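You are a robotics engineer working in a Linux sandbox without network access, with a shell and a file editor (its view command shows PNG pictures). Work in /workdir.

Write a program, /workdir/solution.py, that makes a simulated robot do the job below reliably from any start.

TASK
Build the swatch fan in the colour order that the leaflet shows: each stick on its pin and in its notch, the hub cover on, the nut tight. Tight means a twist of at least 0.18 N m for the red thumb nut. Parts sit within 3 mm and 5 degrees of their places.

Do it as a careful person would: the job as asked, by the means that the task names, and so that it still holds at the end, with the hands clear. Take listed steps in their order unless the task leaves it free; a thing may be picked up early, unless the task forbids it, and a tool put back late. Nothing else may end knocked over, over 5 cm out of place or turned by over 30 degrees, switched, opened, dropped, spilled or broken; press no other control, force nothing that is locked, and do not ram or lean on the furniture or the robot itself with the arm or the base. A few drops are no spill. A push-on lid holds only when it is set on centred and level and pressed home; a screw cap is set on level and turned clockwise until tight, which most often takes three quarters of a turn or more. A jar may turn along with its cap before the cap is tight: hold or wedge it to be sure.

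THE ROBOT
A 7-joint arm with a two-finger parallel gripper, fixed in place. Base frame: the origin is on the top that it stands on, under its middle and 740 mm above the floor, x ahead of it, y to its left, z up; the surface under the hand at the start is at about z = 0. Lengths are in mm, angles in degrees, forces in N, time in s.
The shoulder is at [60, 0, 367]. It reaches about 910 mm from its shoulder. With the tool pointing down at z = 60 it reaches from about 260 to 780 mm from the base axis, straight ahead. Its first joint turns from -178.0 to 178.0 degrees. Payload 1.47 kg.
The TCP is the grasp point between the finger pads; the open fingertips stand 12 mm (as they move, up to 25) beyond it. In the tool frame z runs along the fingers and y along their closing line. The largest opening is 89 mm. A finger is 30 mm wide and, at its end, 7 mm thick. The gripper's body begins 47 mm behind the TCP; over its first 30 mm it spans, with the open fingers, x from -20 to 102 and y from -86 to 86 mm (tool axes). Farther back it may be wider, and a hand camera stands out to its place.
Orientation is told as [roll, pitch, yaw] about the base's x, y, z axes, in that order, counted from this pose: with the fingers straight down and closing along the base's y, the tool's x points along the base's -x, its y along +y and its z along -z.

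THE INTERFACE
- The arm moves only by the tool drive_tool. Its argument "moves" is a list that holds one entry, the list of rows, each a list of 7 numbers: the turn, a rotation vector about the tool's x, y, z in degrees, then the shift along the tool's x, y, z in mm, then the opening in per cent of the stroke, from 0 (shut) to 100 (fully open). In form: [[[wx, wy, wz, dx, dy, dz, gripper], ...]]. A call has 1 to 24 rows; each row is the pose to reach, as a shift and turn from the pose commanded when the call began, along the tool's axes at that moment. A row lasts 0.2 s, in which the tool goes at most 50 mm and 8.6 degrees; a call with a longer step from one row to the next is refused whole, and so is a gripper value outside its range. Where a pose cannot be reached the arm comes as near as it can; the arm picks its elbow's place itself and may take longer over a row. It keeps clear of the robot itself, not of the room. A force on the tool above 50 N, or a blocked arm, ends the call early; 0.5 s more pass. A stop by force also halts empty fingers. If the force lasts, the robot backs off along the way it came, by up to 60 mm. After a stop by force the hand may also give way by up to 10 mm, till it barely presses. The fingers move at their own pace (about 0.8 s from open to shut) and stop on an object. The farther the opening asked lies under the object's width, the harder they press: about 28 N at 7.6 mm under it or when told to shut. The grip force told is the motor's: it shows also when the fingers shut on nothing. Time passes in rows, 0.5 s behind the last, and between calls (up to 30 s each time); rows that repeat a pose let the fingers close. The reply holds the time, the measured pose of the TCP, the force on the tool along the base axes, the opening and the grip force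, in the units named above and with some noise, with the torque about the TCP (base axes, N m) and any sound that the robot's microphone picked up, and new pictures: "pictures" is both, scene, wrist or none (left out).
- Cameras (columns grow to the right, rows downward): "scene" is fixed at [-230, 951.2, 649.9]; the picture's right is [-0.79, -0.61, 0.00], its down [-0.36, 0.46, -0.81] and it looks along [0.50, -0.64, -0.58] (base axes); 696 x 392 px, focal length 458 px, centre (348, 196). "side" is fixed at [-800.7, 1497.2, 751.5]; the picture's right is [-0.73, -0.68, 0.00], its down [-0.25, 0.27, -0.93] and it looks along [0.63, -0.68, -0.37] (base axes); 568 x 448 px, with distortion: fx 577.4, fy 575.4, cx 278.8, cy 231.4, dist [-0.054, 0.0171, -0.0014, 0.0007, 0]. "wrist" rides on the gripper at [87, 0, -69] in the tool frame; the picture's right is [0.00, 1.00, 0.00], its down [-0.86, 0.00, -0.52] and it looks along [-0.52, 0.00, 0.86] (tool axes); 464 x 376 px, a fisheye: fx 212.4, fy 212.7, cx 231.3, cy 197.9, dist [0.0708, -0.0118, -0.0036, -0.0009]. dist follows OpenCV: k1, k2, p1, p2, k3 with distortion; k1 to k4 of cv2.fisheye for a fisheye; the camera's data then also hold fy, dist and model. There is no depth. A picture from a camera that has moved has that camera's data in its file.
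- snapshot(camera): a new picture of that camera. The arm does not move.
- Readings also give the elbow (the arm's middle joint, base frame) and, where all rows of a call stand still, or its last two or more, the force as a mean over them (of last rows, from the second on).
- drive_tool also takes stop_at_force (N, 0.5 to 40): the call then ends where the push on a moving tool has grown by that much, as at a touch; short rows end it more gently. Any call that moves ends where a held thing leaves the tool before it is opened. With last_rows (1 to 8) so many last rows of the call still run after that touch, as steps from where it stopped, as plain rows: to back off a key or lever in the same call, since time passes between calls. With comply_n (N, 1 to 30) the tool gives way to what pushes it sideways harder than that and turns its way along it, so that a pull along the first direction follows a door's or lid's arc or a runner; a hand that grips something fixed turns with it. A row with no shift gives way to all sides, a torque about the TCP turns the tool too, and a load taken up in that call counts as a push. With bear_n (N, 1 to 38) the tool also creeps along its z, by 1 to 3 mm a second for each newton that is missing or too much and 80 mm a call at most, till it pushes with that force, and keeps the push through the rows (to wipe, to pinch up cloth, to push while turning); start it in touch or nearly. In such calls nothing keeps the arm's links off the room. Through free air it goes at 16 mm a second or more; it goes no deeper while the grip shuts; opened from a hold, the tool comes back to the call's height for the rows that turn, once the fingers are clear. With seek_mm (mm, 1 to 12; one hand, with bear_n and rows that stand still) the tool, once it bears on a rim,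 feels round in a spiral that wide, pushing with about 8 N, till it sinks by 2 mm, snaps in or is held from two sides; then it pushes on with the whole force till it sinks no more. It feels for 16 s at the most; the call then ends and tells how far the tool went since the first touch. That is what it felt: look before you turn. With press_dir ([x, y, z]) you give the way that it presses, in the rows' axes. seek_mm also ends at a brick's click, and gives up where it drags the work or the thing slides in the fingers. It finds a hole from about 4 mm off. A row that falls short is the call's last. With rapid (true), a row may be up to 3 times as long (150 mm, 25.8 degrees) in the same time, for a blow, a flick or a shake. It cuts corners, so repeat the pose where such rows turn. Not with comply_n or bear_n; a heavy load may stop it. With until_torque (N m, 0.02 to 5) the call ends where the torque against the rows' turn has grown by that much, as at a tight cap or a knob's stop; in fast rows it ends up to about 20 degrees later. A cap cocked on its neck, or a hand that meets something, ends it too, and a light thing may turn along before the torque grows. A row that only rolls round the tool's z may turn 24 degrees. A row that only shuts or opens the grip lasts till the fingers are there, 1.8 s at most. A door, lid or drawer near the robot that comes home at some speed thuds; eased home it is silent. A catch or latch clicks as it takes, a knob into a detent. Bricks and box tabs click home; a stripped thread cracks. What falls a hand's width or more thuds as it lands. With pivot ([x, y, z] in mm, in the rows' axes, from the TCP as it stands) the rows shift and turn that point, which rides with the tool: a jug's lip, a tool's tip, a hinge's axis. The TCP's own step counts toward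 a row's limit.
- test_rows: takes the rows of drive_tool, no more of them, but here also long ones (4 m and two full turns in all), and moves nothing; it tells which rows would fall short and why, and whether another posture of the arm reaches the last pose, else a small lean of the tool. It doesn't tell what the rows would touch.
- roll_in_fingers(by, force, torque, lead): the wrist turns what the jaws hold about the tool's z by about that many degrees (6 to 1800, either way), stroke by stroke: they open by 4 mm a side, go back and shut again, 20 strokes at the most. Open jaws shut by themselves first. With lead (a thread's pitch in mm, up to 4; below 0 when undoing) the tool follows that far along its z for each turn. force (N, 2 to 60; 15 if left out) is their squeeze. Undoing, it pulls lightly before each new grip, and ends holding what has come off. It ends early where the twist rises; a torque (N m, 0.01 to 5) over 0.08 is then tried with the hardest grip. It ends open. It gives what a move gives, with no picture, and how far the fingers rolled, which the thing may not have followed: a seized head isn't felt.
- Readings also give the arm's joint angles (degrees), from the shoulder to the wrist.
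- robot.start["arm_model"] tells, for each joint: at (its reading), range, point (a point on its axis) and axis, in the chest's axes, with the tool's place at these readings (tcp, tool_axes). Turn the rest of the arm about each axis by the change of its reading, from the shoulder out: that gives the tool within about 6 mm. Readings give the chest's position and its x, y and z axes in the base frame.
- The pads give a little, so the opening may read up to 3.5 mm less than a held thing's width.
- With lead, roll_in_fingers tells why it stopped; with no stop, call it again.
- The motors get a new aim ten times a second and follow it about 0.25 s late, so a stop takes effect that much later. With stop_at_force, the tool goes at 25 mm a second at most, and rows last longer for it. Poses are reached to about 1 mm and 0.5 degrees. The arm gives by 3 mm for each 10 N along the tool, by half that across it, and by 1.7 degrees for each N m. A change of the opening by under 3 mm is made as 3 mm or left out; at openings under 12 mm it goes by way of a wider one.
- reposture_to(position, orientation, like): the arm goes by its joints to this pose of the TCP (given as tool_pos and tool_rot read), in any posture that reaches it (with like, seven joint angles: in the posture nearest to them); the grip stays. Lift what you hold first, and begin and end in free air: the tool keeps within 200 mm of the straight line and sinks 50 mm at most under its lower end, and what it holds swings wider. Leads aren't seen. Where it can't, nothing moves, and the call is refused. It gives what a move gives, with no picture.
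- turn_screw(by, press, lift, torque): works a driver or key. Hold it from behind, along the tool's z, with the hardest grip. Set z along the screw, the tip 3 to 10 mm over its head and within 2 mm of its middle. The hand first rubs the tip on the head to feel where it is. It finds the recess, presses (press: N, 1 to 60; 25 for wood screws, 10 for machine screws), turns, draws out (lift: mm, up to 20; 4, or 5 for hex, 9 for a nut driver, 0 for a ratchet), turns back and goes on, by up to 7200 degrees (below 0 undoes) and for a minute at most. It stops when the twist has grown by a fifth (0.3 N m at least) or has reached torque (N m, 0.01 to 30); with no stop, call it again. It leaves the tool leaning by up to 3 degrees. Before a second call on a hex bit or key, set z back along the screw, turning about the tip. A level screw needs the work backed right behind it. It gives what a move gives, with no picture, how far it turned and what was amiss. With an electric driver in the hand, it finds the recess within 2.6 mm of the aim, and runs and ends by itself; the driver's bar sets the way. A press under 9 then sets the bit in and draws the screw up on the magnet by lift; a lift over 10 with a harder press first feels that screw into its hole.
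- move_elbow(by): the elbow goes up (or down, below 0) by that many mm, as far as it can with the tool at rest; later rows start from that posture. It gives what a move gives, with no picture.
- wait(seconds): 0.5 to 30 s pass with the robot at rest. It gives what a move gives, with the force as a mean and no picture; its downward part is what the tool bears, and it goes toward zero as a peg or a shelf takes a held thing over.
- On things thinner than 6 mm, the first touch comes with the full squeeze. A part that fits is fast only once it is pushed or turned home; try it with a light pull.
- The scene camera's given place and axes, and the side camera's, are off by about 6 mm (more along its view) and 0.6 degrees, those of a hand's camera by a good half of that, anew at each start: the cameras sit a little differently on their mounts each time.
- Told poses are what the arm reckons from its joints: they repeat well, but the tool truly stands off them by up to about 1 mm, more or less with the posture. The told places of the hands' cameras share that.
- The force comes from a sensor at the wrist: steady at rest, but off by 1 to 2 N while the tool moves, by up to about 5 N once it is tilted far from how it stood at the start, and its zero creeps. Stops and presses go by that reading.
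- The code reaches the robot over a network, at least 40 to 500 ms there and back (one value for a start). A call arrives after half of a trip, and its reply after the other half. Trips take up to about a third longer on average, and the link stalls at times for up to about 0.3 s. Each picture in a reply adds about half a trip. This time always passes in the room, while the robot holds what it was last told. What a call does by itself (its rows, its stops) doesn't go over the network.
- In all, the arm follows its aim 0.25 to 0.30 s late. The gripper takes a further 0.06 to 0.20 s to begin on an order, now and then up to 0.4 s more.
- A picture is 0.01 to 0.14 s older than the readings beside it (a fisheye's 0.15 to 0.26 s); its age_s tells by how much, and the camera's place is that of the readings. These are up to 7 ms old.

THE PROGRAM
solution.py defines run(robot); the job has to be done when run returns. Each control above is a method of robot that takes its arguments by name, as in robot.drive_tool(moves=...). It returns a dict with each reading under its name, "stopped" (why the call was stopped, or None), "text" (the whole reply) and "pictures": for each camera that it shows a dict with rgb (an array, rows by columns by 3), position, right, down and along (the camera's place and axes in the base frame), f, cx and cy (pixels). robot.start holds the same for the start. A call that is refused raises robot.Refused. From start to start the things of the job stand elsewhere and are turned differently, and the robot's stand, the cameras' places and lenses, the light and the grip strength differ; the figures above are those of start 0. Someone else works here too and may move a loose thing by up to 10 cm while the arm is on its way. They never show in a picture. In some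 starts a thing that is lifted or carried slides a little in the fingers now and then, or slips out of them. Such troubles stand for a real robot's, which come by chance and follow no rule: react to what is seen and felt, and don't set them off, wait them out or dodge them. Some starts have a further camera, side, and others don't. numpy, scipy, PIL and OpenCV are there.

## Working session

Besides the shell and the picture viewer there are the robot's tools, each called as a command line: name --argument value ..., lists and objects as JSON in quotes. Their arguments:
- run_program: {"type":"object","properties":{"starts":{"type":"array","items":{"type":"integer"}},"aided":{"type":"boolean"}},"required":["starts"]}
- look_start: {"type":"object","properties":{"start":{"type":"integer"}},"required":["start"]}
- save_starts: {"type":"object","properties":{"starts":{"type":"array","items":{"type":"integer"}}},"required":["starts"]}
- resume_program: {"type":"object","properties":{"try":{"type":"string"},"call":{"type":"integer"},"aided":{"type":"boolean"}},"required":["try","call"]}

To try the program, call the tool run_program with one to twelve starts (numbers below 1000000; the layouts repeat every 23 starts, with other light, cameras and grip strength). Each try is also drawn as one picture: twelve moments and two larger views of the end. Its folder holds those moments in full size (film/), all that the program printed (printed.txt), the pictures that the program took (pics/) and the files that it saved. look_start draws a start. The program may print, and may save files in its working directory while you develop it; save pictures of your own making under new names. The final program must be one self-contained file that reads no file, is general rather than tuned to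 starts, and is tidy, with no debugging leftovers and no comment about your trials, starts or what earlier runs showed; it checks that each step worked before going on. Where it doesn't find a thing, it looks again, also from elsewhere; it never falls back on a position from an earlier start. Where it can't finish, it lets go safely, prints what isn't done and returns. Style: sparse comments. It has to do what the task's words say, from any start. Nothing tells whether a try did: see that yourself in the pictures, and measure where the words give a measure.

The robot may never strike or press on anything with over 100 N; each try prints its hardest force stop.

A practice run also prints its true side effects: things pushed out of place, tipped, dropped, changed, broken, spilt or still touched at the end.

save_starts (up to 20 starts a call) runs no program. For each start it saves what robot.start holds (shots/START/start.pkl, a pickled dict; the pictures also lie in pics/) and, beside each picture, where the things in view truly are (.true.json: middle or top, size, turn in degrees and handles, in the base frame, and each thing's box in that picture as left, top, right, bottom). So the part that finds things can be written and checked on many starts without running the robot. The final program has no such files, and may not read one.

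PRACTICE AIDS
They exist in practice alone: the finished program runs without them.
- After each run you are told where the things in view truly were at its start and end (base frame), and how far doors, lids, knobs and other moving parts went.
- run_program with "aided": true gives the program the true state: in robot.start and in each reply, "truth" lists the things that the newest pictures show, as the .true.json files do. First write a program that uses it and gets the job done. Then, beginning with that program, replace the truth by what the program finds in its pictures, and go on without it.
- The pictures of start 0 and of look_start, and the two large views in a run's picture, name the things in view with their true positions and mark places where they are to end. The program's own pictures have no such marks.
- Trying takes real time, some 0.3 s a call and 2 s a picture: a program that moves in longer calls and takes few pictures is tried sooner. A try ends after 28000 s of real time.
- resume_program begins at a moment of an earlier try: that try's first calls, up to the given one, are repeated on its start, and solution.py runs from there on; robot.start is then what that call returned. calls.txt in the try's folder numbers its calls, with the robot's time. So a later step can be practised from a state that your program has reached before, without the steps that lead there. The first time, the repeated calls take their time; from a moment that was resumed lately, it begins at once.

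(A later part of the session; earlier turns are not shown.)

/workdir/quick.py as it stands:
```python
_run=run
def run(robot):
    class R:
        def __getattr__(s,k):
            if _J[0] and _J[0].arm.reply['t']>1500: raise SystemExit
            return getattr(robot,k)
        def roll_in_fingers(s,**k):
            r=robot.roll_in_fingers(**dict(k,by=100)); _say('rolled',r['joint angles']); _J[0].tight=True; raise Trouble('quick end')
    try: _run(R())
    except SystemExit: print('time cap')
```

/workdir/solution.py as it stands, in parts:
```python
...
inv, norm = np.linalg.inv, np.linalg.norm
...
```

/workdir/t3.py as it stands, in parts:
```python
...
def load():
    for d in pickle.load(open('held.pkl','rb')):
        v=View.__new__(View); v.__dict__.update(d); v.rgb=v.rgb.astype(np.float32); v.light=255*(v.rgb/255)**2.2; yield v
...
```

```bash
cd /workdir; cat > chk33.py <<'P'
import numpy as np
# stand(x,y,yaw); blue red black yellow pink | cover xy z | green brown orange purple teal | nut xy z
R={1012:"185 332 -17;219 390 64;84 343 154;275 285 -8;128 389 118;264 347 28;176 300 34;157 399 100;275 317 10;102 369 136;245 373 46;189 400 82;175 299 49",
1019:"473 153 147;425 107 -132;568 115 -42;400 223 156;514 83 -78;393 161 -168;492 182 34;482 81 -96;391 192 174;543 94 -60;405 131 -150;451 89 -114;492 182 49",
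1021:"414 143 -39;468 184 42;325 192 132;480 65 -30;382 217 96;493 126 6;392 116 34;414 215 77;491 95 -12;352 209 114;485 157 23;443 204 60;392 116 49",
1022:"269 335 -158;279 268 -77;355 389 13;170 315 -149;350 327 -23;217 274 -113;256 367 34;333 300 -41;190 291 -131;357 358 -5;247 266 -96;308 280 -59;256 367 49",
1023:"397 -318 178;380 -383 -101;498 -303 -11;298 -296 -173;468 -358 -47;324 -352 -138;398 -284 34;442 -375 -65;307 -327 -155;487 -333 -29;350 -373 -119;411 -384 -83;398 -284 49",
1025:"342 -248 -94;407 -269 -13;331 -147 77;317 -347 -85;385 -180 41;375 -322 -49;308 -247 34;401 -206 23;348 -339 -67;360 -159 59;395 -298 -31;409 -238 4;308 -246 49",
1026:"386 197 -53;448 224 28;311 266 118;431 106 -44;373 277 82;459 162 -8;359 176 34;403 267 64;450 132 -26;341 276 100;459 193 9;429 248 46;359 176 49",
1027:"230 352 -95;294 330 -14;221 453 76;202 254 -87;274 420 40;261 277 -50;196 356 34;290 393 22;234 261 -68;250 441 58;282 301 -32;297 362 4;196 355 49",
1029:"442 55 143;390 12 -136;533 9 -46;374 130 152;477 -18 -82;362 68 -172;464 82 34;445 -18 -100;363 100 170;507 -9 -64;372 38 -154;415 -7 -119;463 82 49",
1031:"177 401 23;165 468 104;92 344 -166;276 424 32;96 407 158;227 464 68;190 370 34;112 434 140;254 448 50;89 376 176;196 471 86;136 455 122;190 370 49",
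1032:"222 357 -93;287 338 -12;209 458 78;198 258 -84;263 427 42;256 284 -48;188 359 34;280 400 24;229 266 -66;238 447 60;276 308 -30;289 370 6;188 359 49",
1033:"213 403 -97;276 379 -16;208 505 74;182 307 -89;260 470 38;241 328 -52;179 408 34;275 442 20;214 312 -70;236 491 56;263 350 -35;280 411 2;179 408 49"}
K=[5,0,9,2,7,None,3,8,1,6,4,None]; h=lambda a:np.array([np.cos(np.radians(a)),np.sin(np.radians(a))])
for s,t in R.items():
    r=np.array([x.split() for x in t.split(';')],float); hub=r[0,:2]+34.5*h(r[0,2]-90); d=[];a=[];c=[]
    for k,p in zip(K,r[1:]):
        if k is None: c.append(np.linalg.norm(p[:2]-hub)); continue
        y=r[0,2]+171-18*k; d.append(np.linalg.norm(p[:2]-hub-101*h(y))); a.append(abs((p[2]-y+180)%360-180))
    print(s,'sticks max %.1f mm %.0f deg; cover %.1f nut %.1f'%(max(d),max(a),*c))
P
python chk33.py; cmp solution.py runs/033_start1012/solution.py && echo same
python - <<'P'
from PIL import Image
import glob
fs=sorted(glob.glob('/workdir/runs/033_start*/film.png'))
W=Image.new('RGB',(640*3,360*4))
for i,f in enumerate(fs):
    im=Image.open(f); W.paste(im.crop((0,620,640,980)),(640*(i%3),360*(i//3)))
W.save('/workdir/m0.png')
print(sorted(glob.glob('/workdir/runs/033_start1012/film/*')))
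P
```

```text
1012 sticks max 1.3 mm 0 deg; cover 1.5 nut 0.1
1019 sticks max 1.3 mm 0 deg; cover 0.2 nut 0.2
1021 sticks max 1.0 mm 1 deg; cover 0.3 nut 0.3
1022 sticks max 1.1 mm 1 deg; cover 0.1 nut 0.1
1023 sticks max 1.4 mm 1 deg; cover 0.5 nut 0.5
1025 sticks max 1.5 mm 1 deg; cover 1.5 nut 0.6
1026 sticks max 1.3 mm 1 deg; cover 0.6 nut 0.6
1027 sticks max 1.0 mm 1 deg; cover 1.1 nut 0.4
1029 sticks max 1.1 mm 1 deg; cover 1.4 nut 0.6
1031 sticks max 2.0 mm 0 deg; cover 0.9 nut 0.9
1032 sticks max 1.2 mm 0 deg; cover 0.5 nut 0.5
1033 sticks max 1.8 mm 1 deg; cover 0.8 nut 0.8
same
['/workdir/runs/033_start1012/film/00_0s.png', '/workdir/runs/033_start1012/film/01_28s.png', '/workdir/runs/033_start1012/film/02_51s.png', '/workdir/runs/033_start1012/film/03_108s.png', '/workdir/runs/033_start1012/film/04_143s.png', '/workdir/runs/033_start1012/film/05_187s.png', '/workdir/runs/033_start1012/film/06_232s.png', '/workdir/runs/033_start1012/film/07_297s.png', '/workdir/runs/033_start1012/film/08_367s.png', '/workdir/runs/033_start1012/film/09_482s.png', '/workdir/runs/033_start1012/film/10_596s.png', '/workdir/runs/033_start1012/film/11_812s.png']
```

View /workdir/m0.png

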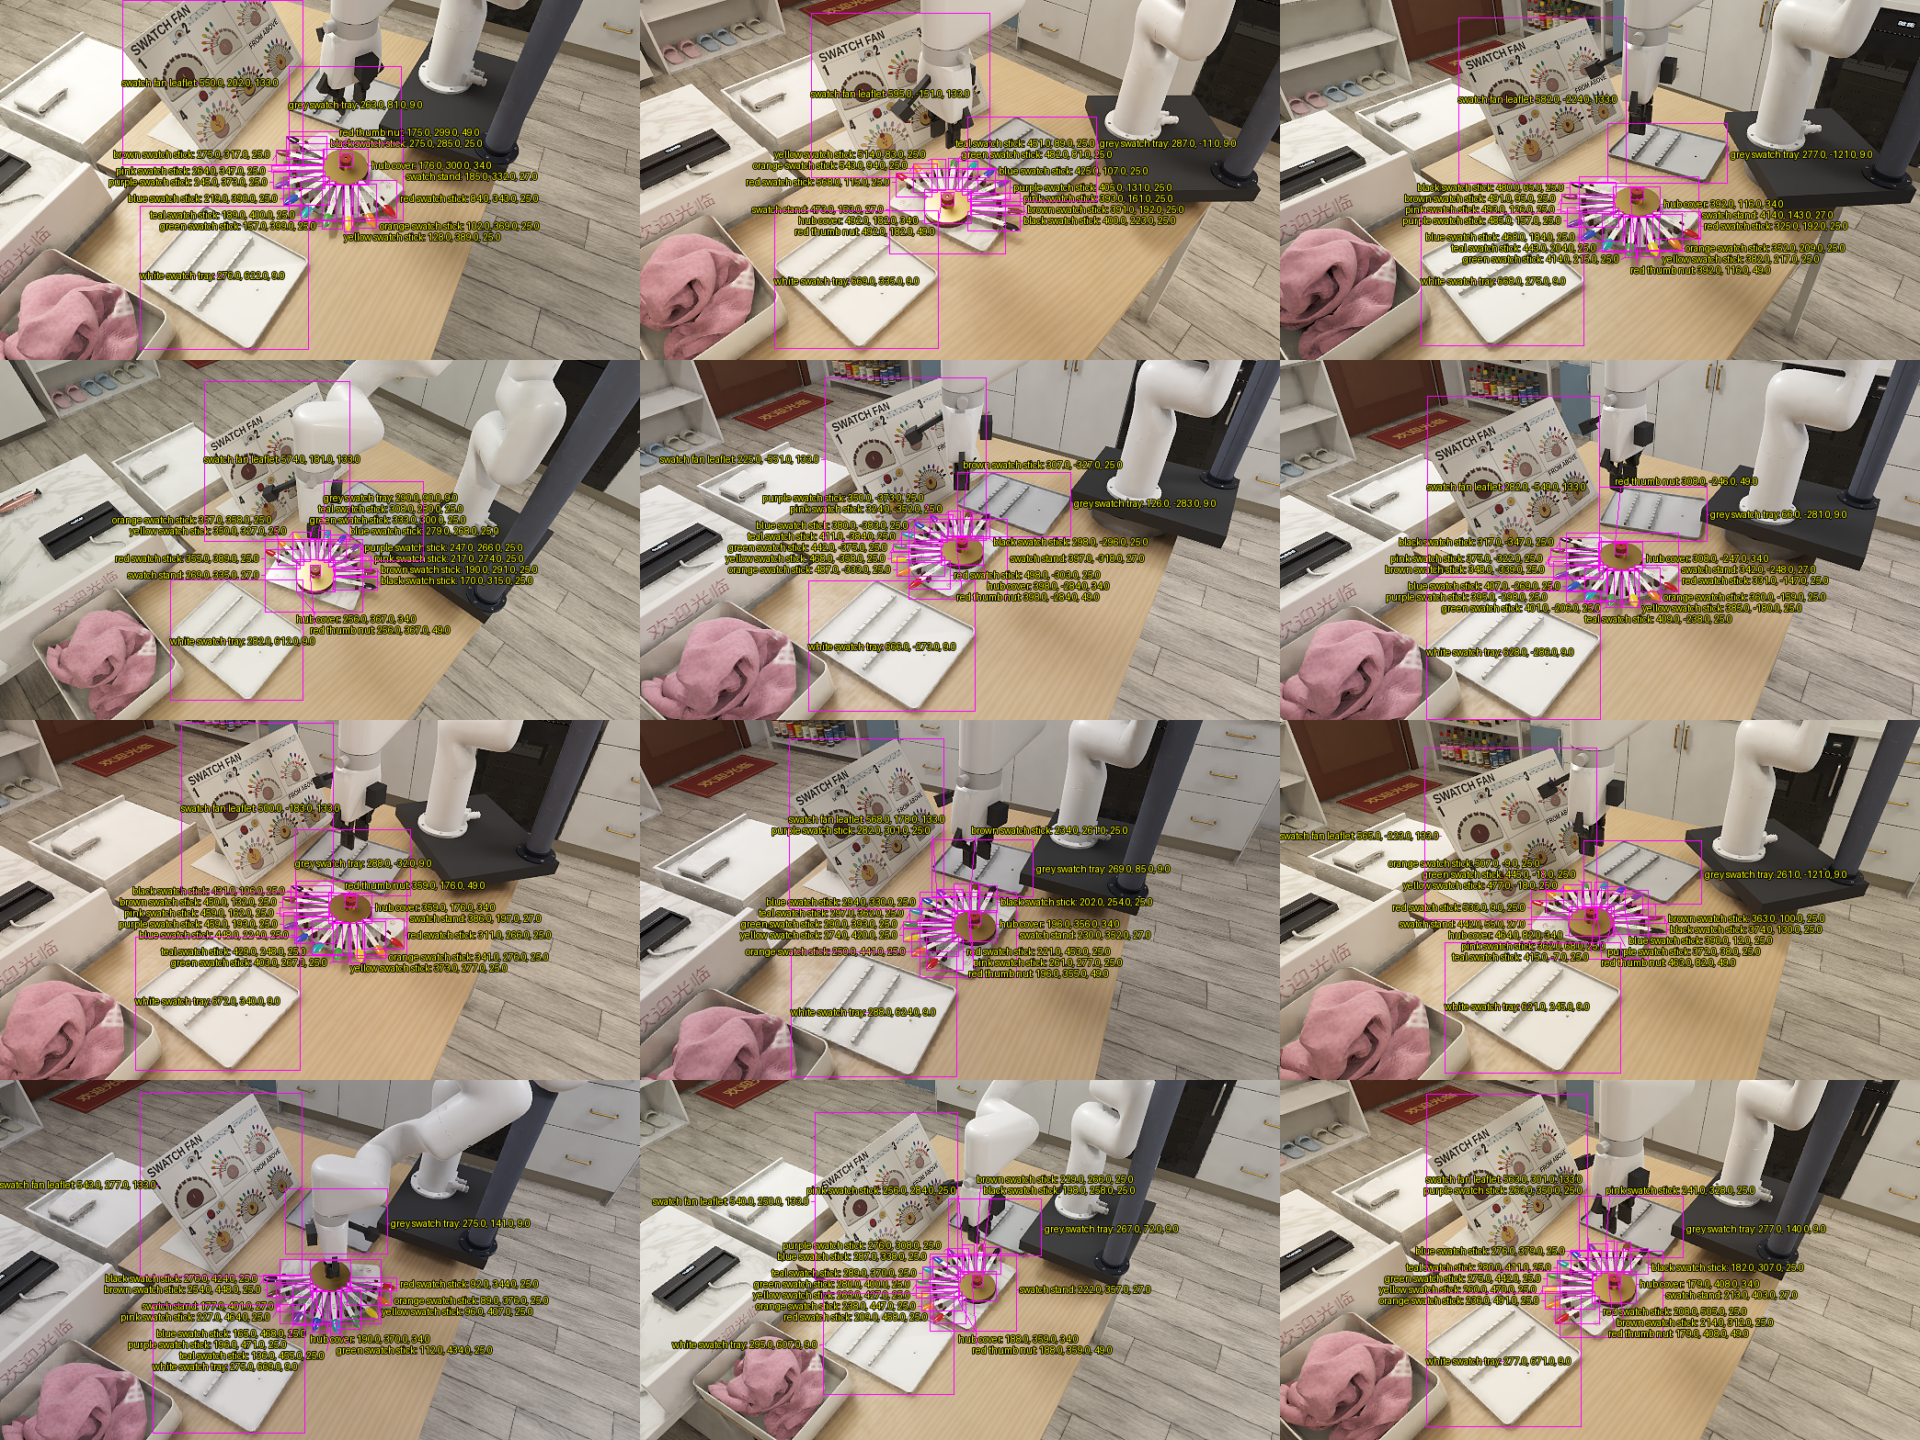

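```bash
cd /workdir; for d in runs/033_start* runs/032_start{119,120,117,104}; do echo $d $(ls $d/pics/*wrist.png | wc -l) $(grep -c roll_in $d/calls.txt) $(grep -c reposture $d/calls.txt); done; ls runs/033_start1012/pics | head -5; cat runs/033_start1012/pics/$(ls runs/033_start1012/pics | grep json | sed -n 20p) | head -c 700
```

```text
runs/033_start1012 80 3 43
runs/033_start1019 80 4 41
runs/033_start1021 79 3 42
runs/033_start1022 81 3 44
runs/033_start1023 78 3 41
runs/033_start1025 80 3 43
runs/033_start1026 78 3 43
runs/033_start1027 78 3 41
runs/033_start1029 79 3 43
runs/033_start1031 79 3 40
runs/033_start1032 81 3 44
runs/033_start1033 78 3 39
runs/032_start119 78 3 42
runs/032_start120 78 3 39
runs/032_start117 82 3 43
runs/032_start104 92 3 48
000_scene.json
000_scene.png
000_side.json
000_side.png
000_wrist.json
{"position": [172.7, 302.0, 127.2], "right": [-0.4366, -0.8996, 0.0085], "down": [-0.7848, 0.3855, 0.4853], "along": [-0.4399, 0.2053, -0.8743], "f": 212.4, "cx": 231.3, "cy": 197.9, "fy": 212.7, "dist": [0.0708, -0.0118, -0.0036, -0.0009], "model": "fisheye", "age_s": 0.19}
```

```bash
cd /workdir; python - <<'P'
import glob,json,numpy as np
for s in (1012,1019,1021,1022,1025,1029,1031,1032,1023):
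    fs=sorted(glob.glob(f'runs/033_start{s}/pics/*wrist.json'))
    z=[int(round(json.load(open(f))['position'][2])) for f in fs]
    print(s,' '.join(map(str,z[:17])),'|',' '.join(map(str,z[17:])))
P
grep -n -B1 -A1 roll_in runs/033_start1019/calls.txt | head -20
```

```text
1012 381 389 390 389 390 390 270 200 199 200 330 330 240 239 162 126 179 | 127 142 162 134 185 133 152 162 127 178 126 143 162 127 178 125 140 161 130 182 129 146 157 125 181 120 137 162 138 188 135 152 162 126 178 124 142 162 131 181 128 145 162 126 179 123 141 208 149 162 128 178 162 156 162 162 119 178 158 174 177 167 168
1019 334 390 389 389 390 389 270 230 200 200 200 330 329 234 239 154 125 | 174 119 137 162 128 178 124 139 162 127 178 124 142 162 126 178 125 143 165 145 193 141 158 148 120 170 118 133 162 130 180 128 146 162 127 178 126 142 162 127 177 125 142 160 126 178 124 141 208 148 158 129 177 161 156 177 111 161 143 161 178 166 171
1021 336 390 390 389 389 390 270 230 199 200 200 330 329 240 239 160 128 | 178 127 143 162 128 178 125 143 162 127 178 127 142 161 128 179 124 142 162 127 180 125 141 156 125 175 120 135 162 128 178 125 142 162 128 178 124 141 162 127 179 126 143 161 128 178 124 142 208 161 129 178 167 156 154 93 143 126 141 178 166 169
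1022 412 389 390 390 390 389 270 230 200 200 200 330 330 240 240 160 127 | 178 123 139 162 127 178 125 142 162 127 179 125 143 161 127 178 125 142 162 125 177 126 142 156 125 177 122 139 162 128 178 125 142 161 128 178 125 141 162 126 178 124 142 162 126 178 123 142 207 149 149 161 129 178 161 156 150 84 135 120 136 178 166 167
1025 318 390 390 390 389 390 270 230 200 199 200 329 330 240 239 239 162 | 128 178 124 142 162 127 179 125 140 161 128 178 123 141 162 128 178 123 140 162 126 178 126 141 158 126 178 124 141 162 127 177 124 140 161 126 178 124 141 162 127 178 124 142 161 127 178 123 140 207 162 127 178 165 157 181 126 177 159 174 178 166 166
1029 365 390 389 390 389 390 270 230 200 200 200 330 330 240 240 162 127 | 178 124 141 162 131 183 129 147 162 127 178 125 142 161 127 178 126 142 161 150 199 147 162 162 127 177 125 141 161 135 185 132 149 162 127 178 124 140 162 126 178 124 138 161 127 177 124 141 207 161 128 178 161 157 182 71 120 111 122 178 165 167
1031 394 390 390 390 390 390 270 230 200 200 200 330 329 227 240 153 124 | 174 121 137 162 128 178 124 141 162 127 178 123 139 162 127 178 124 143 162 134 186 133 149 147 120 169 116 133 161 128 178 125 141 162 126 179 124 140 161 128 178 125 142 160 128 178 124 140 208 154 130 178 161 157 198 126 177 160 180 178 166 142
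1032 357 390 390 390 390 390 270 200 200 200 330 329 239 240 162 127 179 | 125 142 161 134 185 132 148 162 128 177 124 143 161 128 178 124 142 162 130 181 128 146 156 126 176 122 140 162 138 189 138 152 162 127 178 124 140 162 240 240 163 129 181 127 144 162 127 177 123 142 208 161 130 178 161 155 162 121 179 157 175 177 166 170
1023 409 390 390 389 390 390 270 200 200 200 330 330 240 240 160 127 178 | 124 142 162 129 178 123 141 161 128 179 124 143 162 128 178 125 141 162 128 177 125 140 154 124 175 122 134 161 128 179 126 143 162 128 179 125 143 162 127 178 125 140 162 127 178 124 141 208 162 128 178 161 156 168 103 153 136 152 178 166 170
270-270 518.5 s drive_tool
271:271 580.9 s roll_in_fingers
272:272 642.8 s roll_in_fingers
273:273 720.5 s roll_in_fingers
274:274 732.2 s roll_in_fingers
275-275 734.0 s drive_tool
```

```bash
cd /workdir; python - <<'P'
import glob,json,numpy as np
from PIL import Image, ImageDraw
def zs(s):
    fs=sorted(glob.glob(f'runs/033_start{s}/pics/*wrist.json')); return fs,[int(round(json.load(open(f))['position'][2])) for f in fs]
W=Image.new('RGB',(464*4,376*3))
fs,z=zs(1032); i=[k for k in range(20,len(z)) if z[k]==240][0]
sel=[(1032,fs[k]) for k in (i-1,i,i+1,i+2)]
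fs,z=zs(1022); i=z.index(207); sel+=[(1022,fs[k]) for k in range(i,i+3)]
fs,z=zs(1019); sel+=[(1019,fs[-1])]
fs,z=zs(1012); i=z.index(208); sel+=[(1012,fs[k]) for k in (i+1,i+7,i+8,i+9)]
for n,(s,f) in enumerate(sel):
    im=Image.open(f.replace('.json','.png')).convert('RGB'); ImageDraw.Draw(im).text((5,5),f'{s} {f[-14:-11]}',fill=(255,255,0)); W.paste(im,(464*(n%4),376*(n//4)))
W.save('m0.png')
P
```

```text
(no output)
```

View /workdir/m0.png

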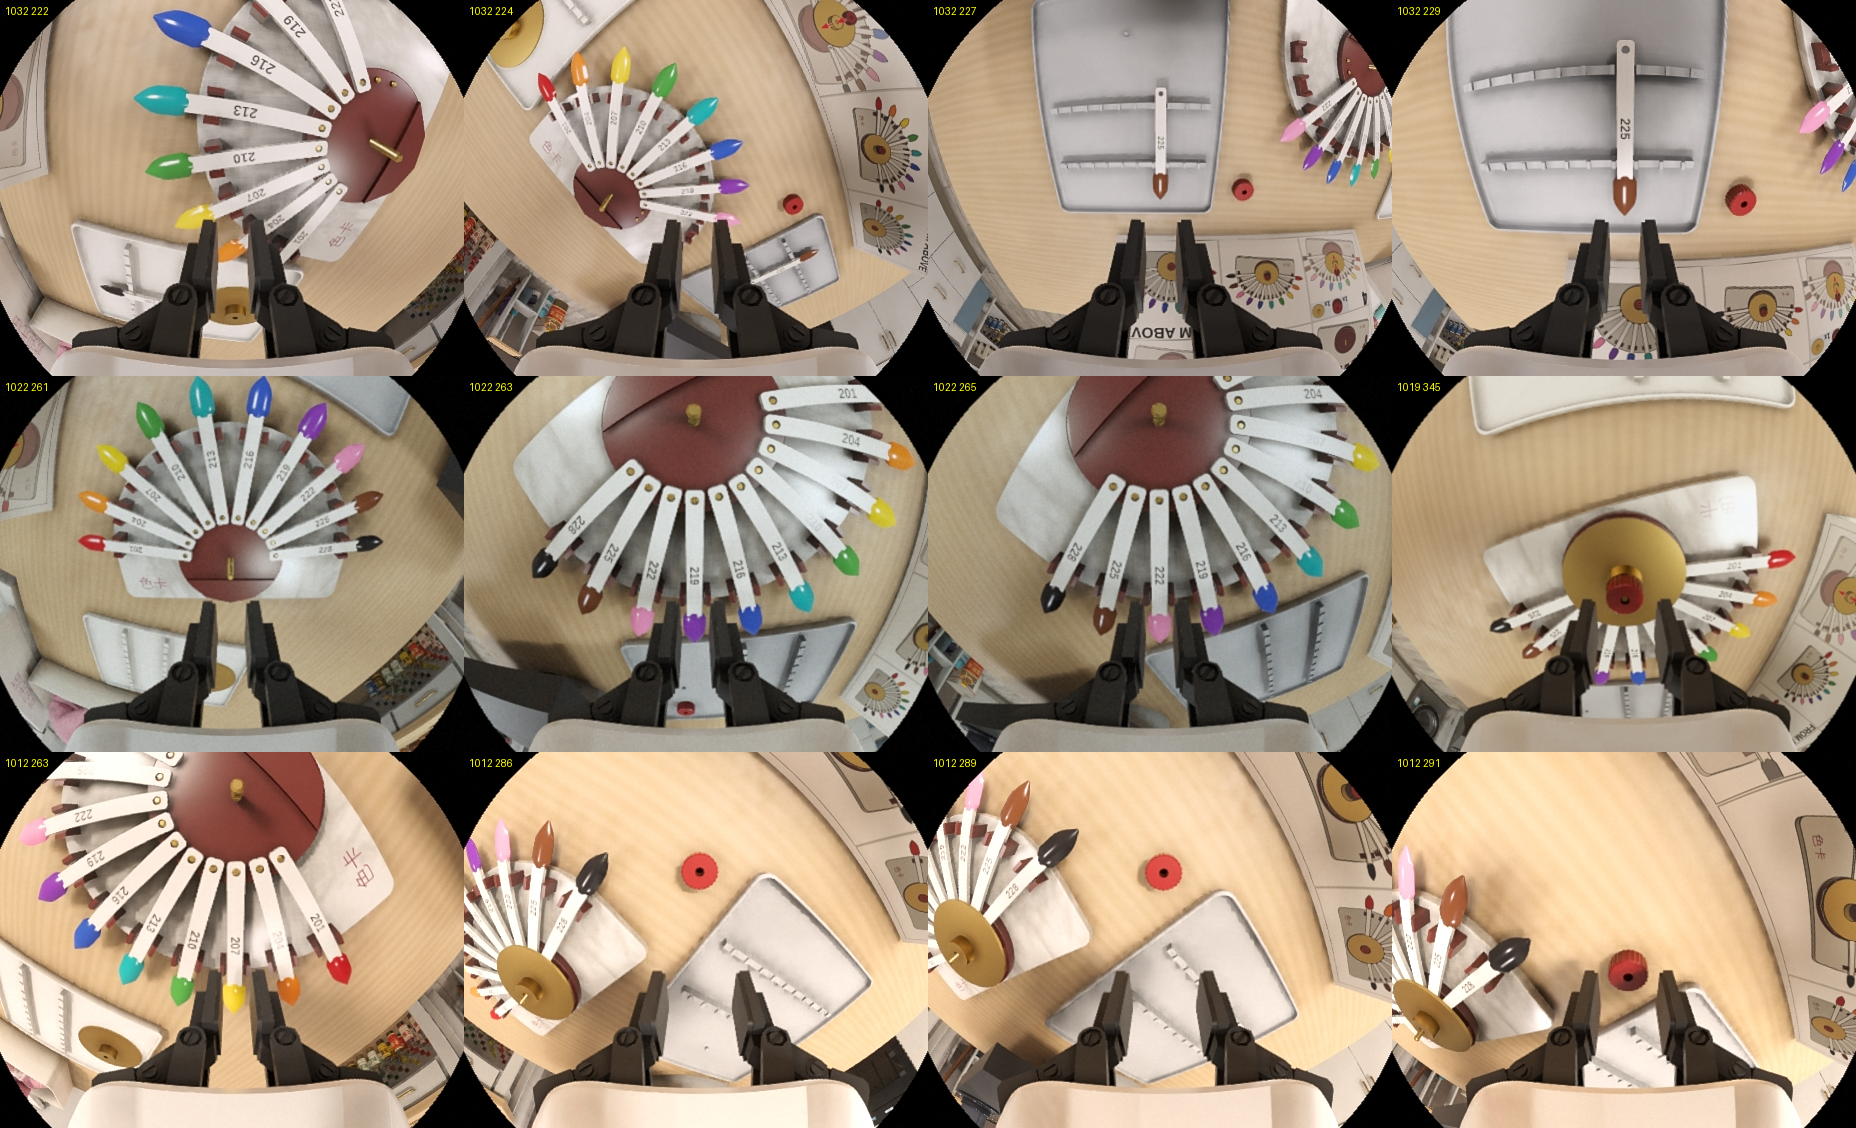

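```bash
cd /workdir; ./mk.sh src/e_job.py tail.py quick.py
```

```text
(no output)
```

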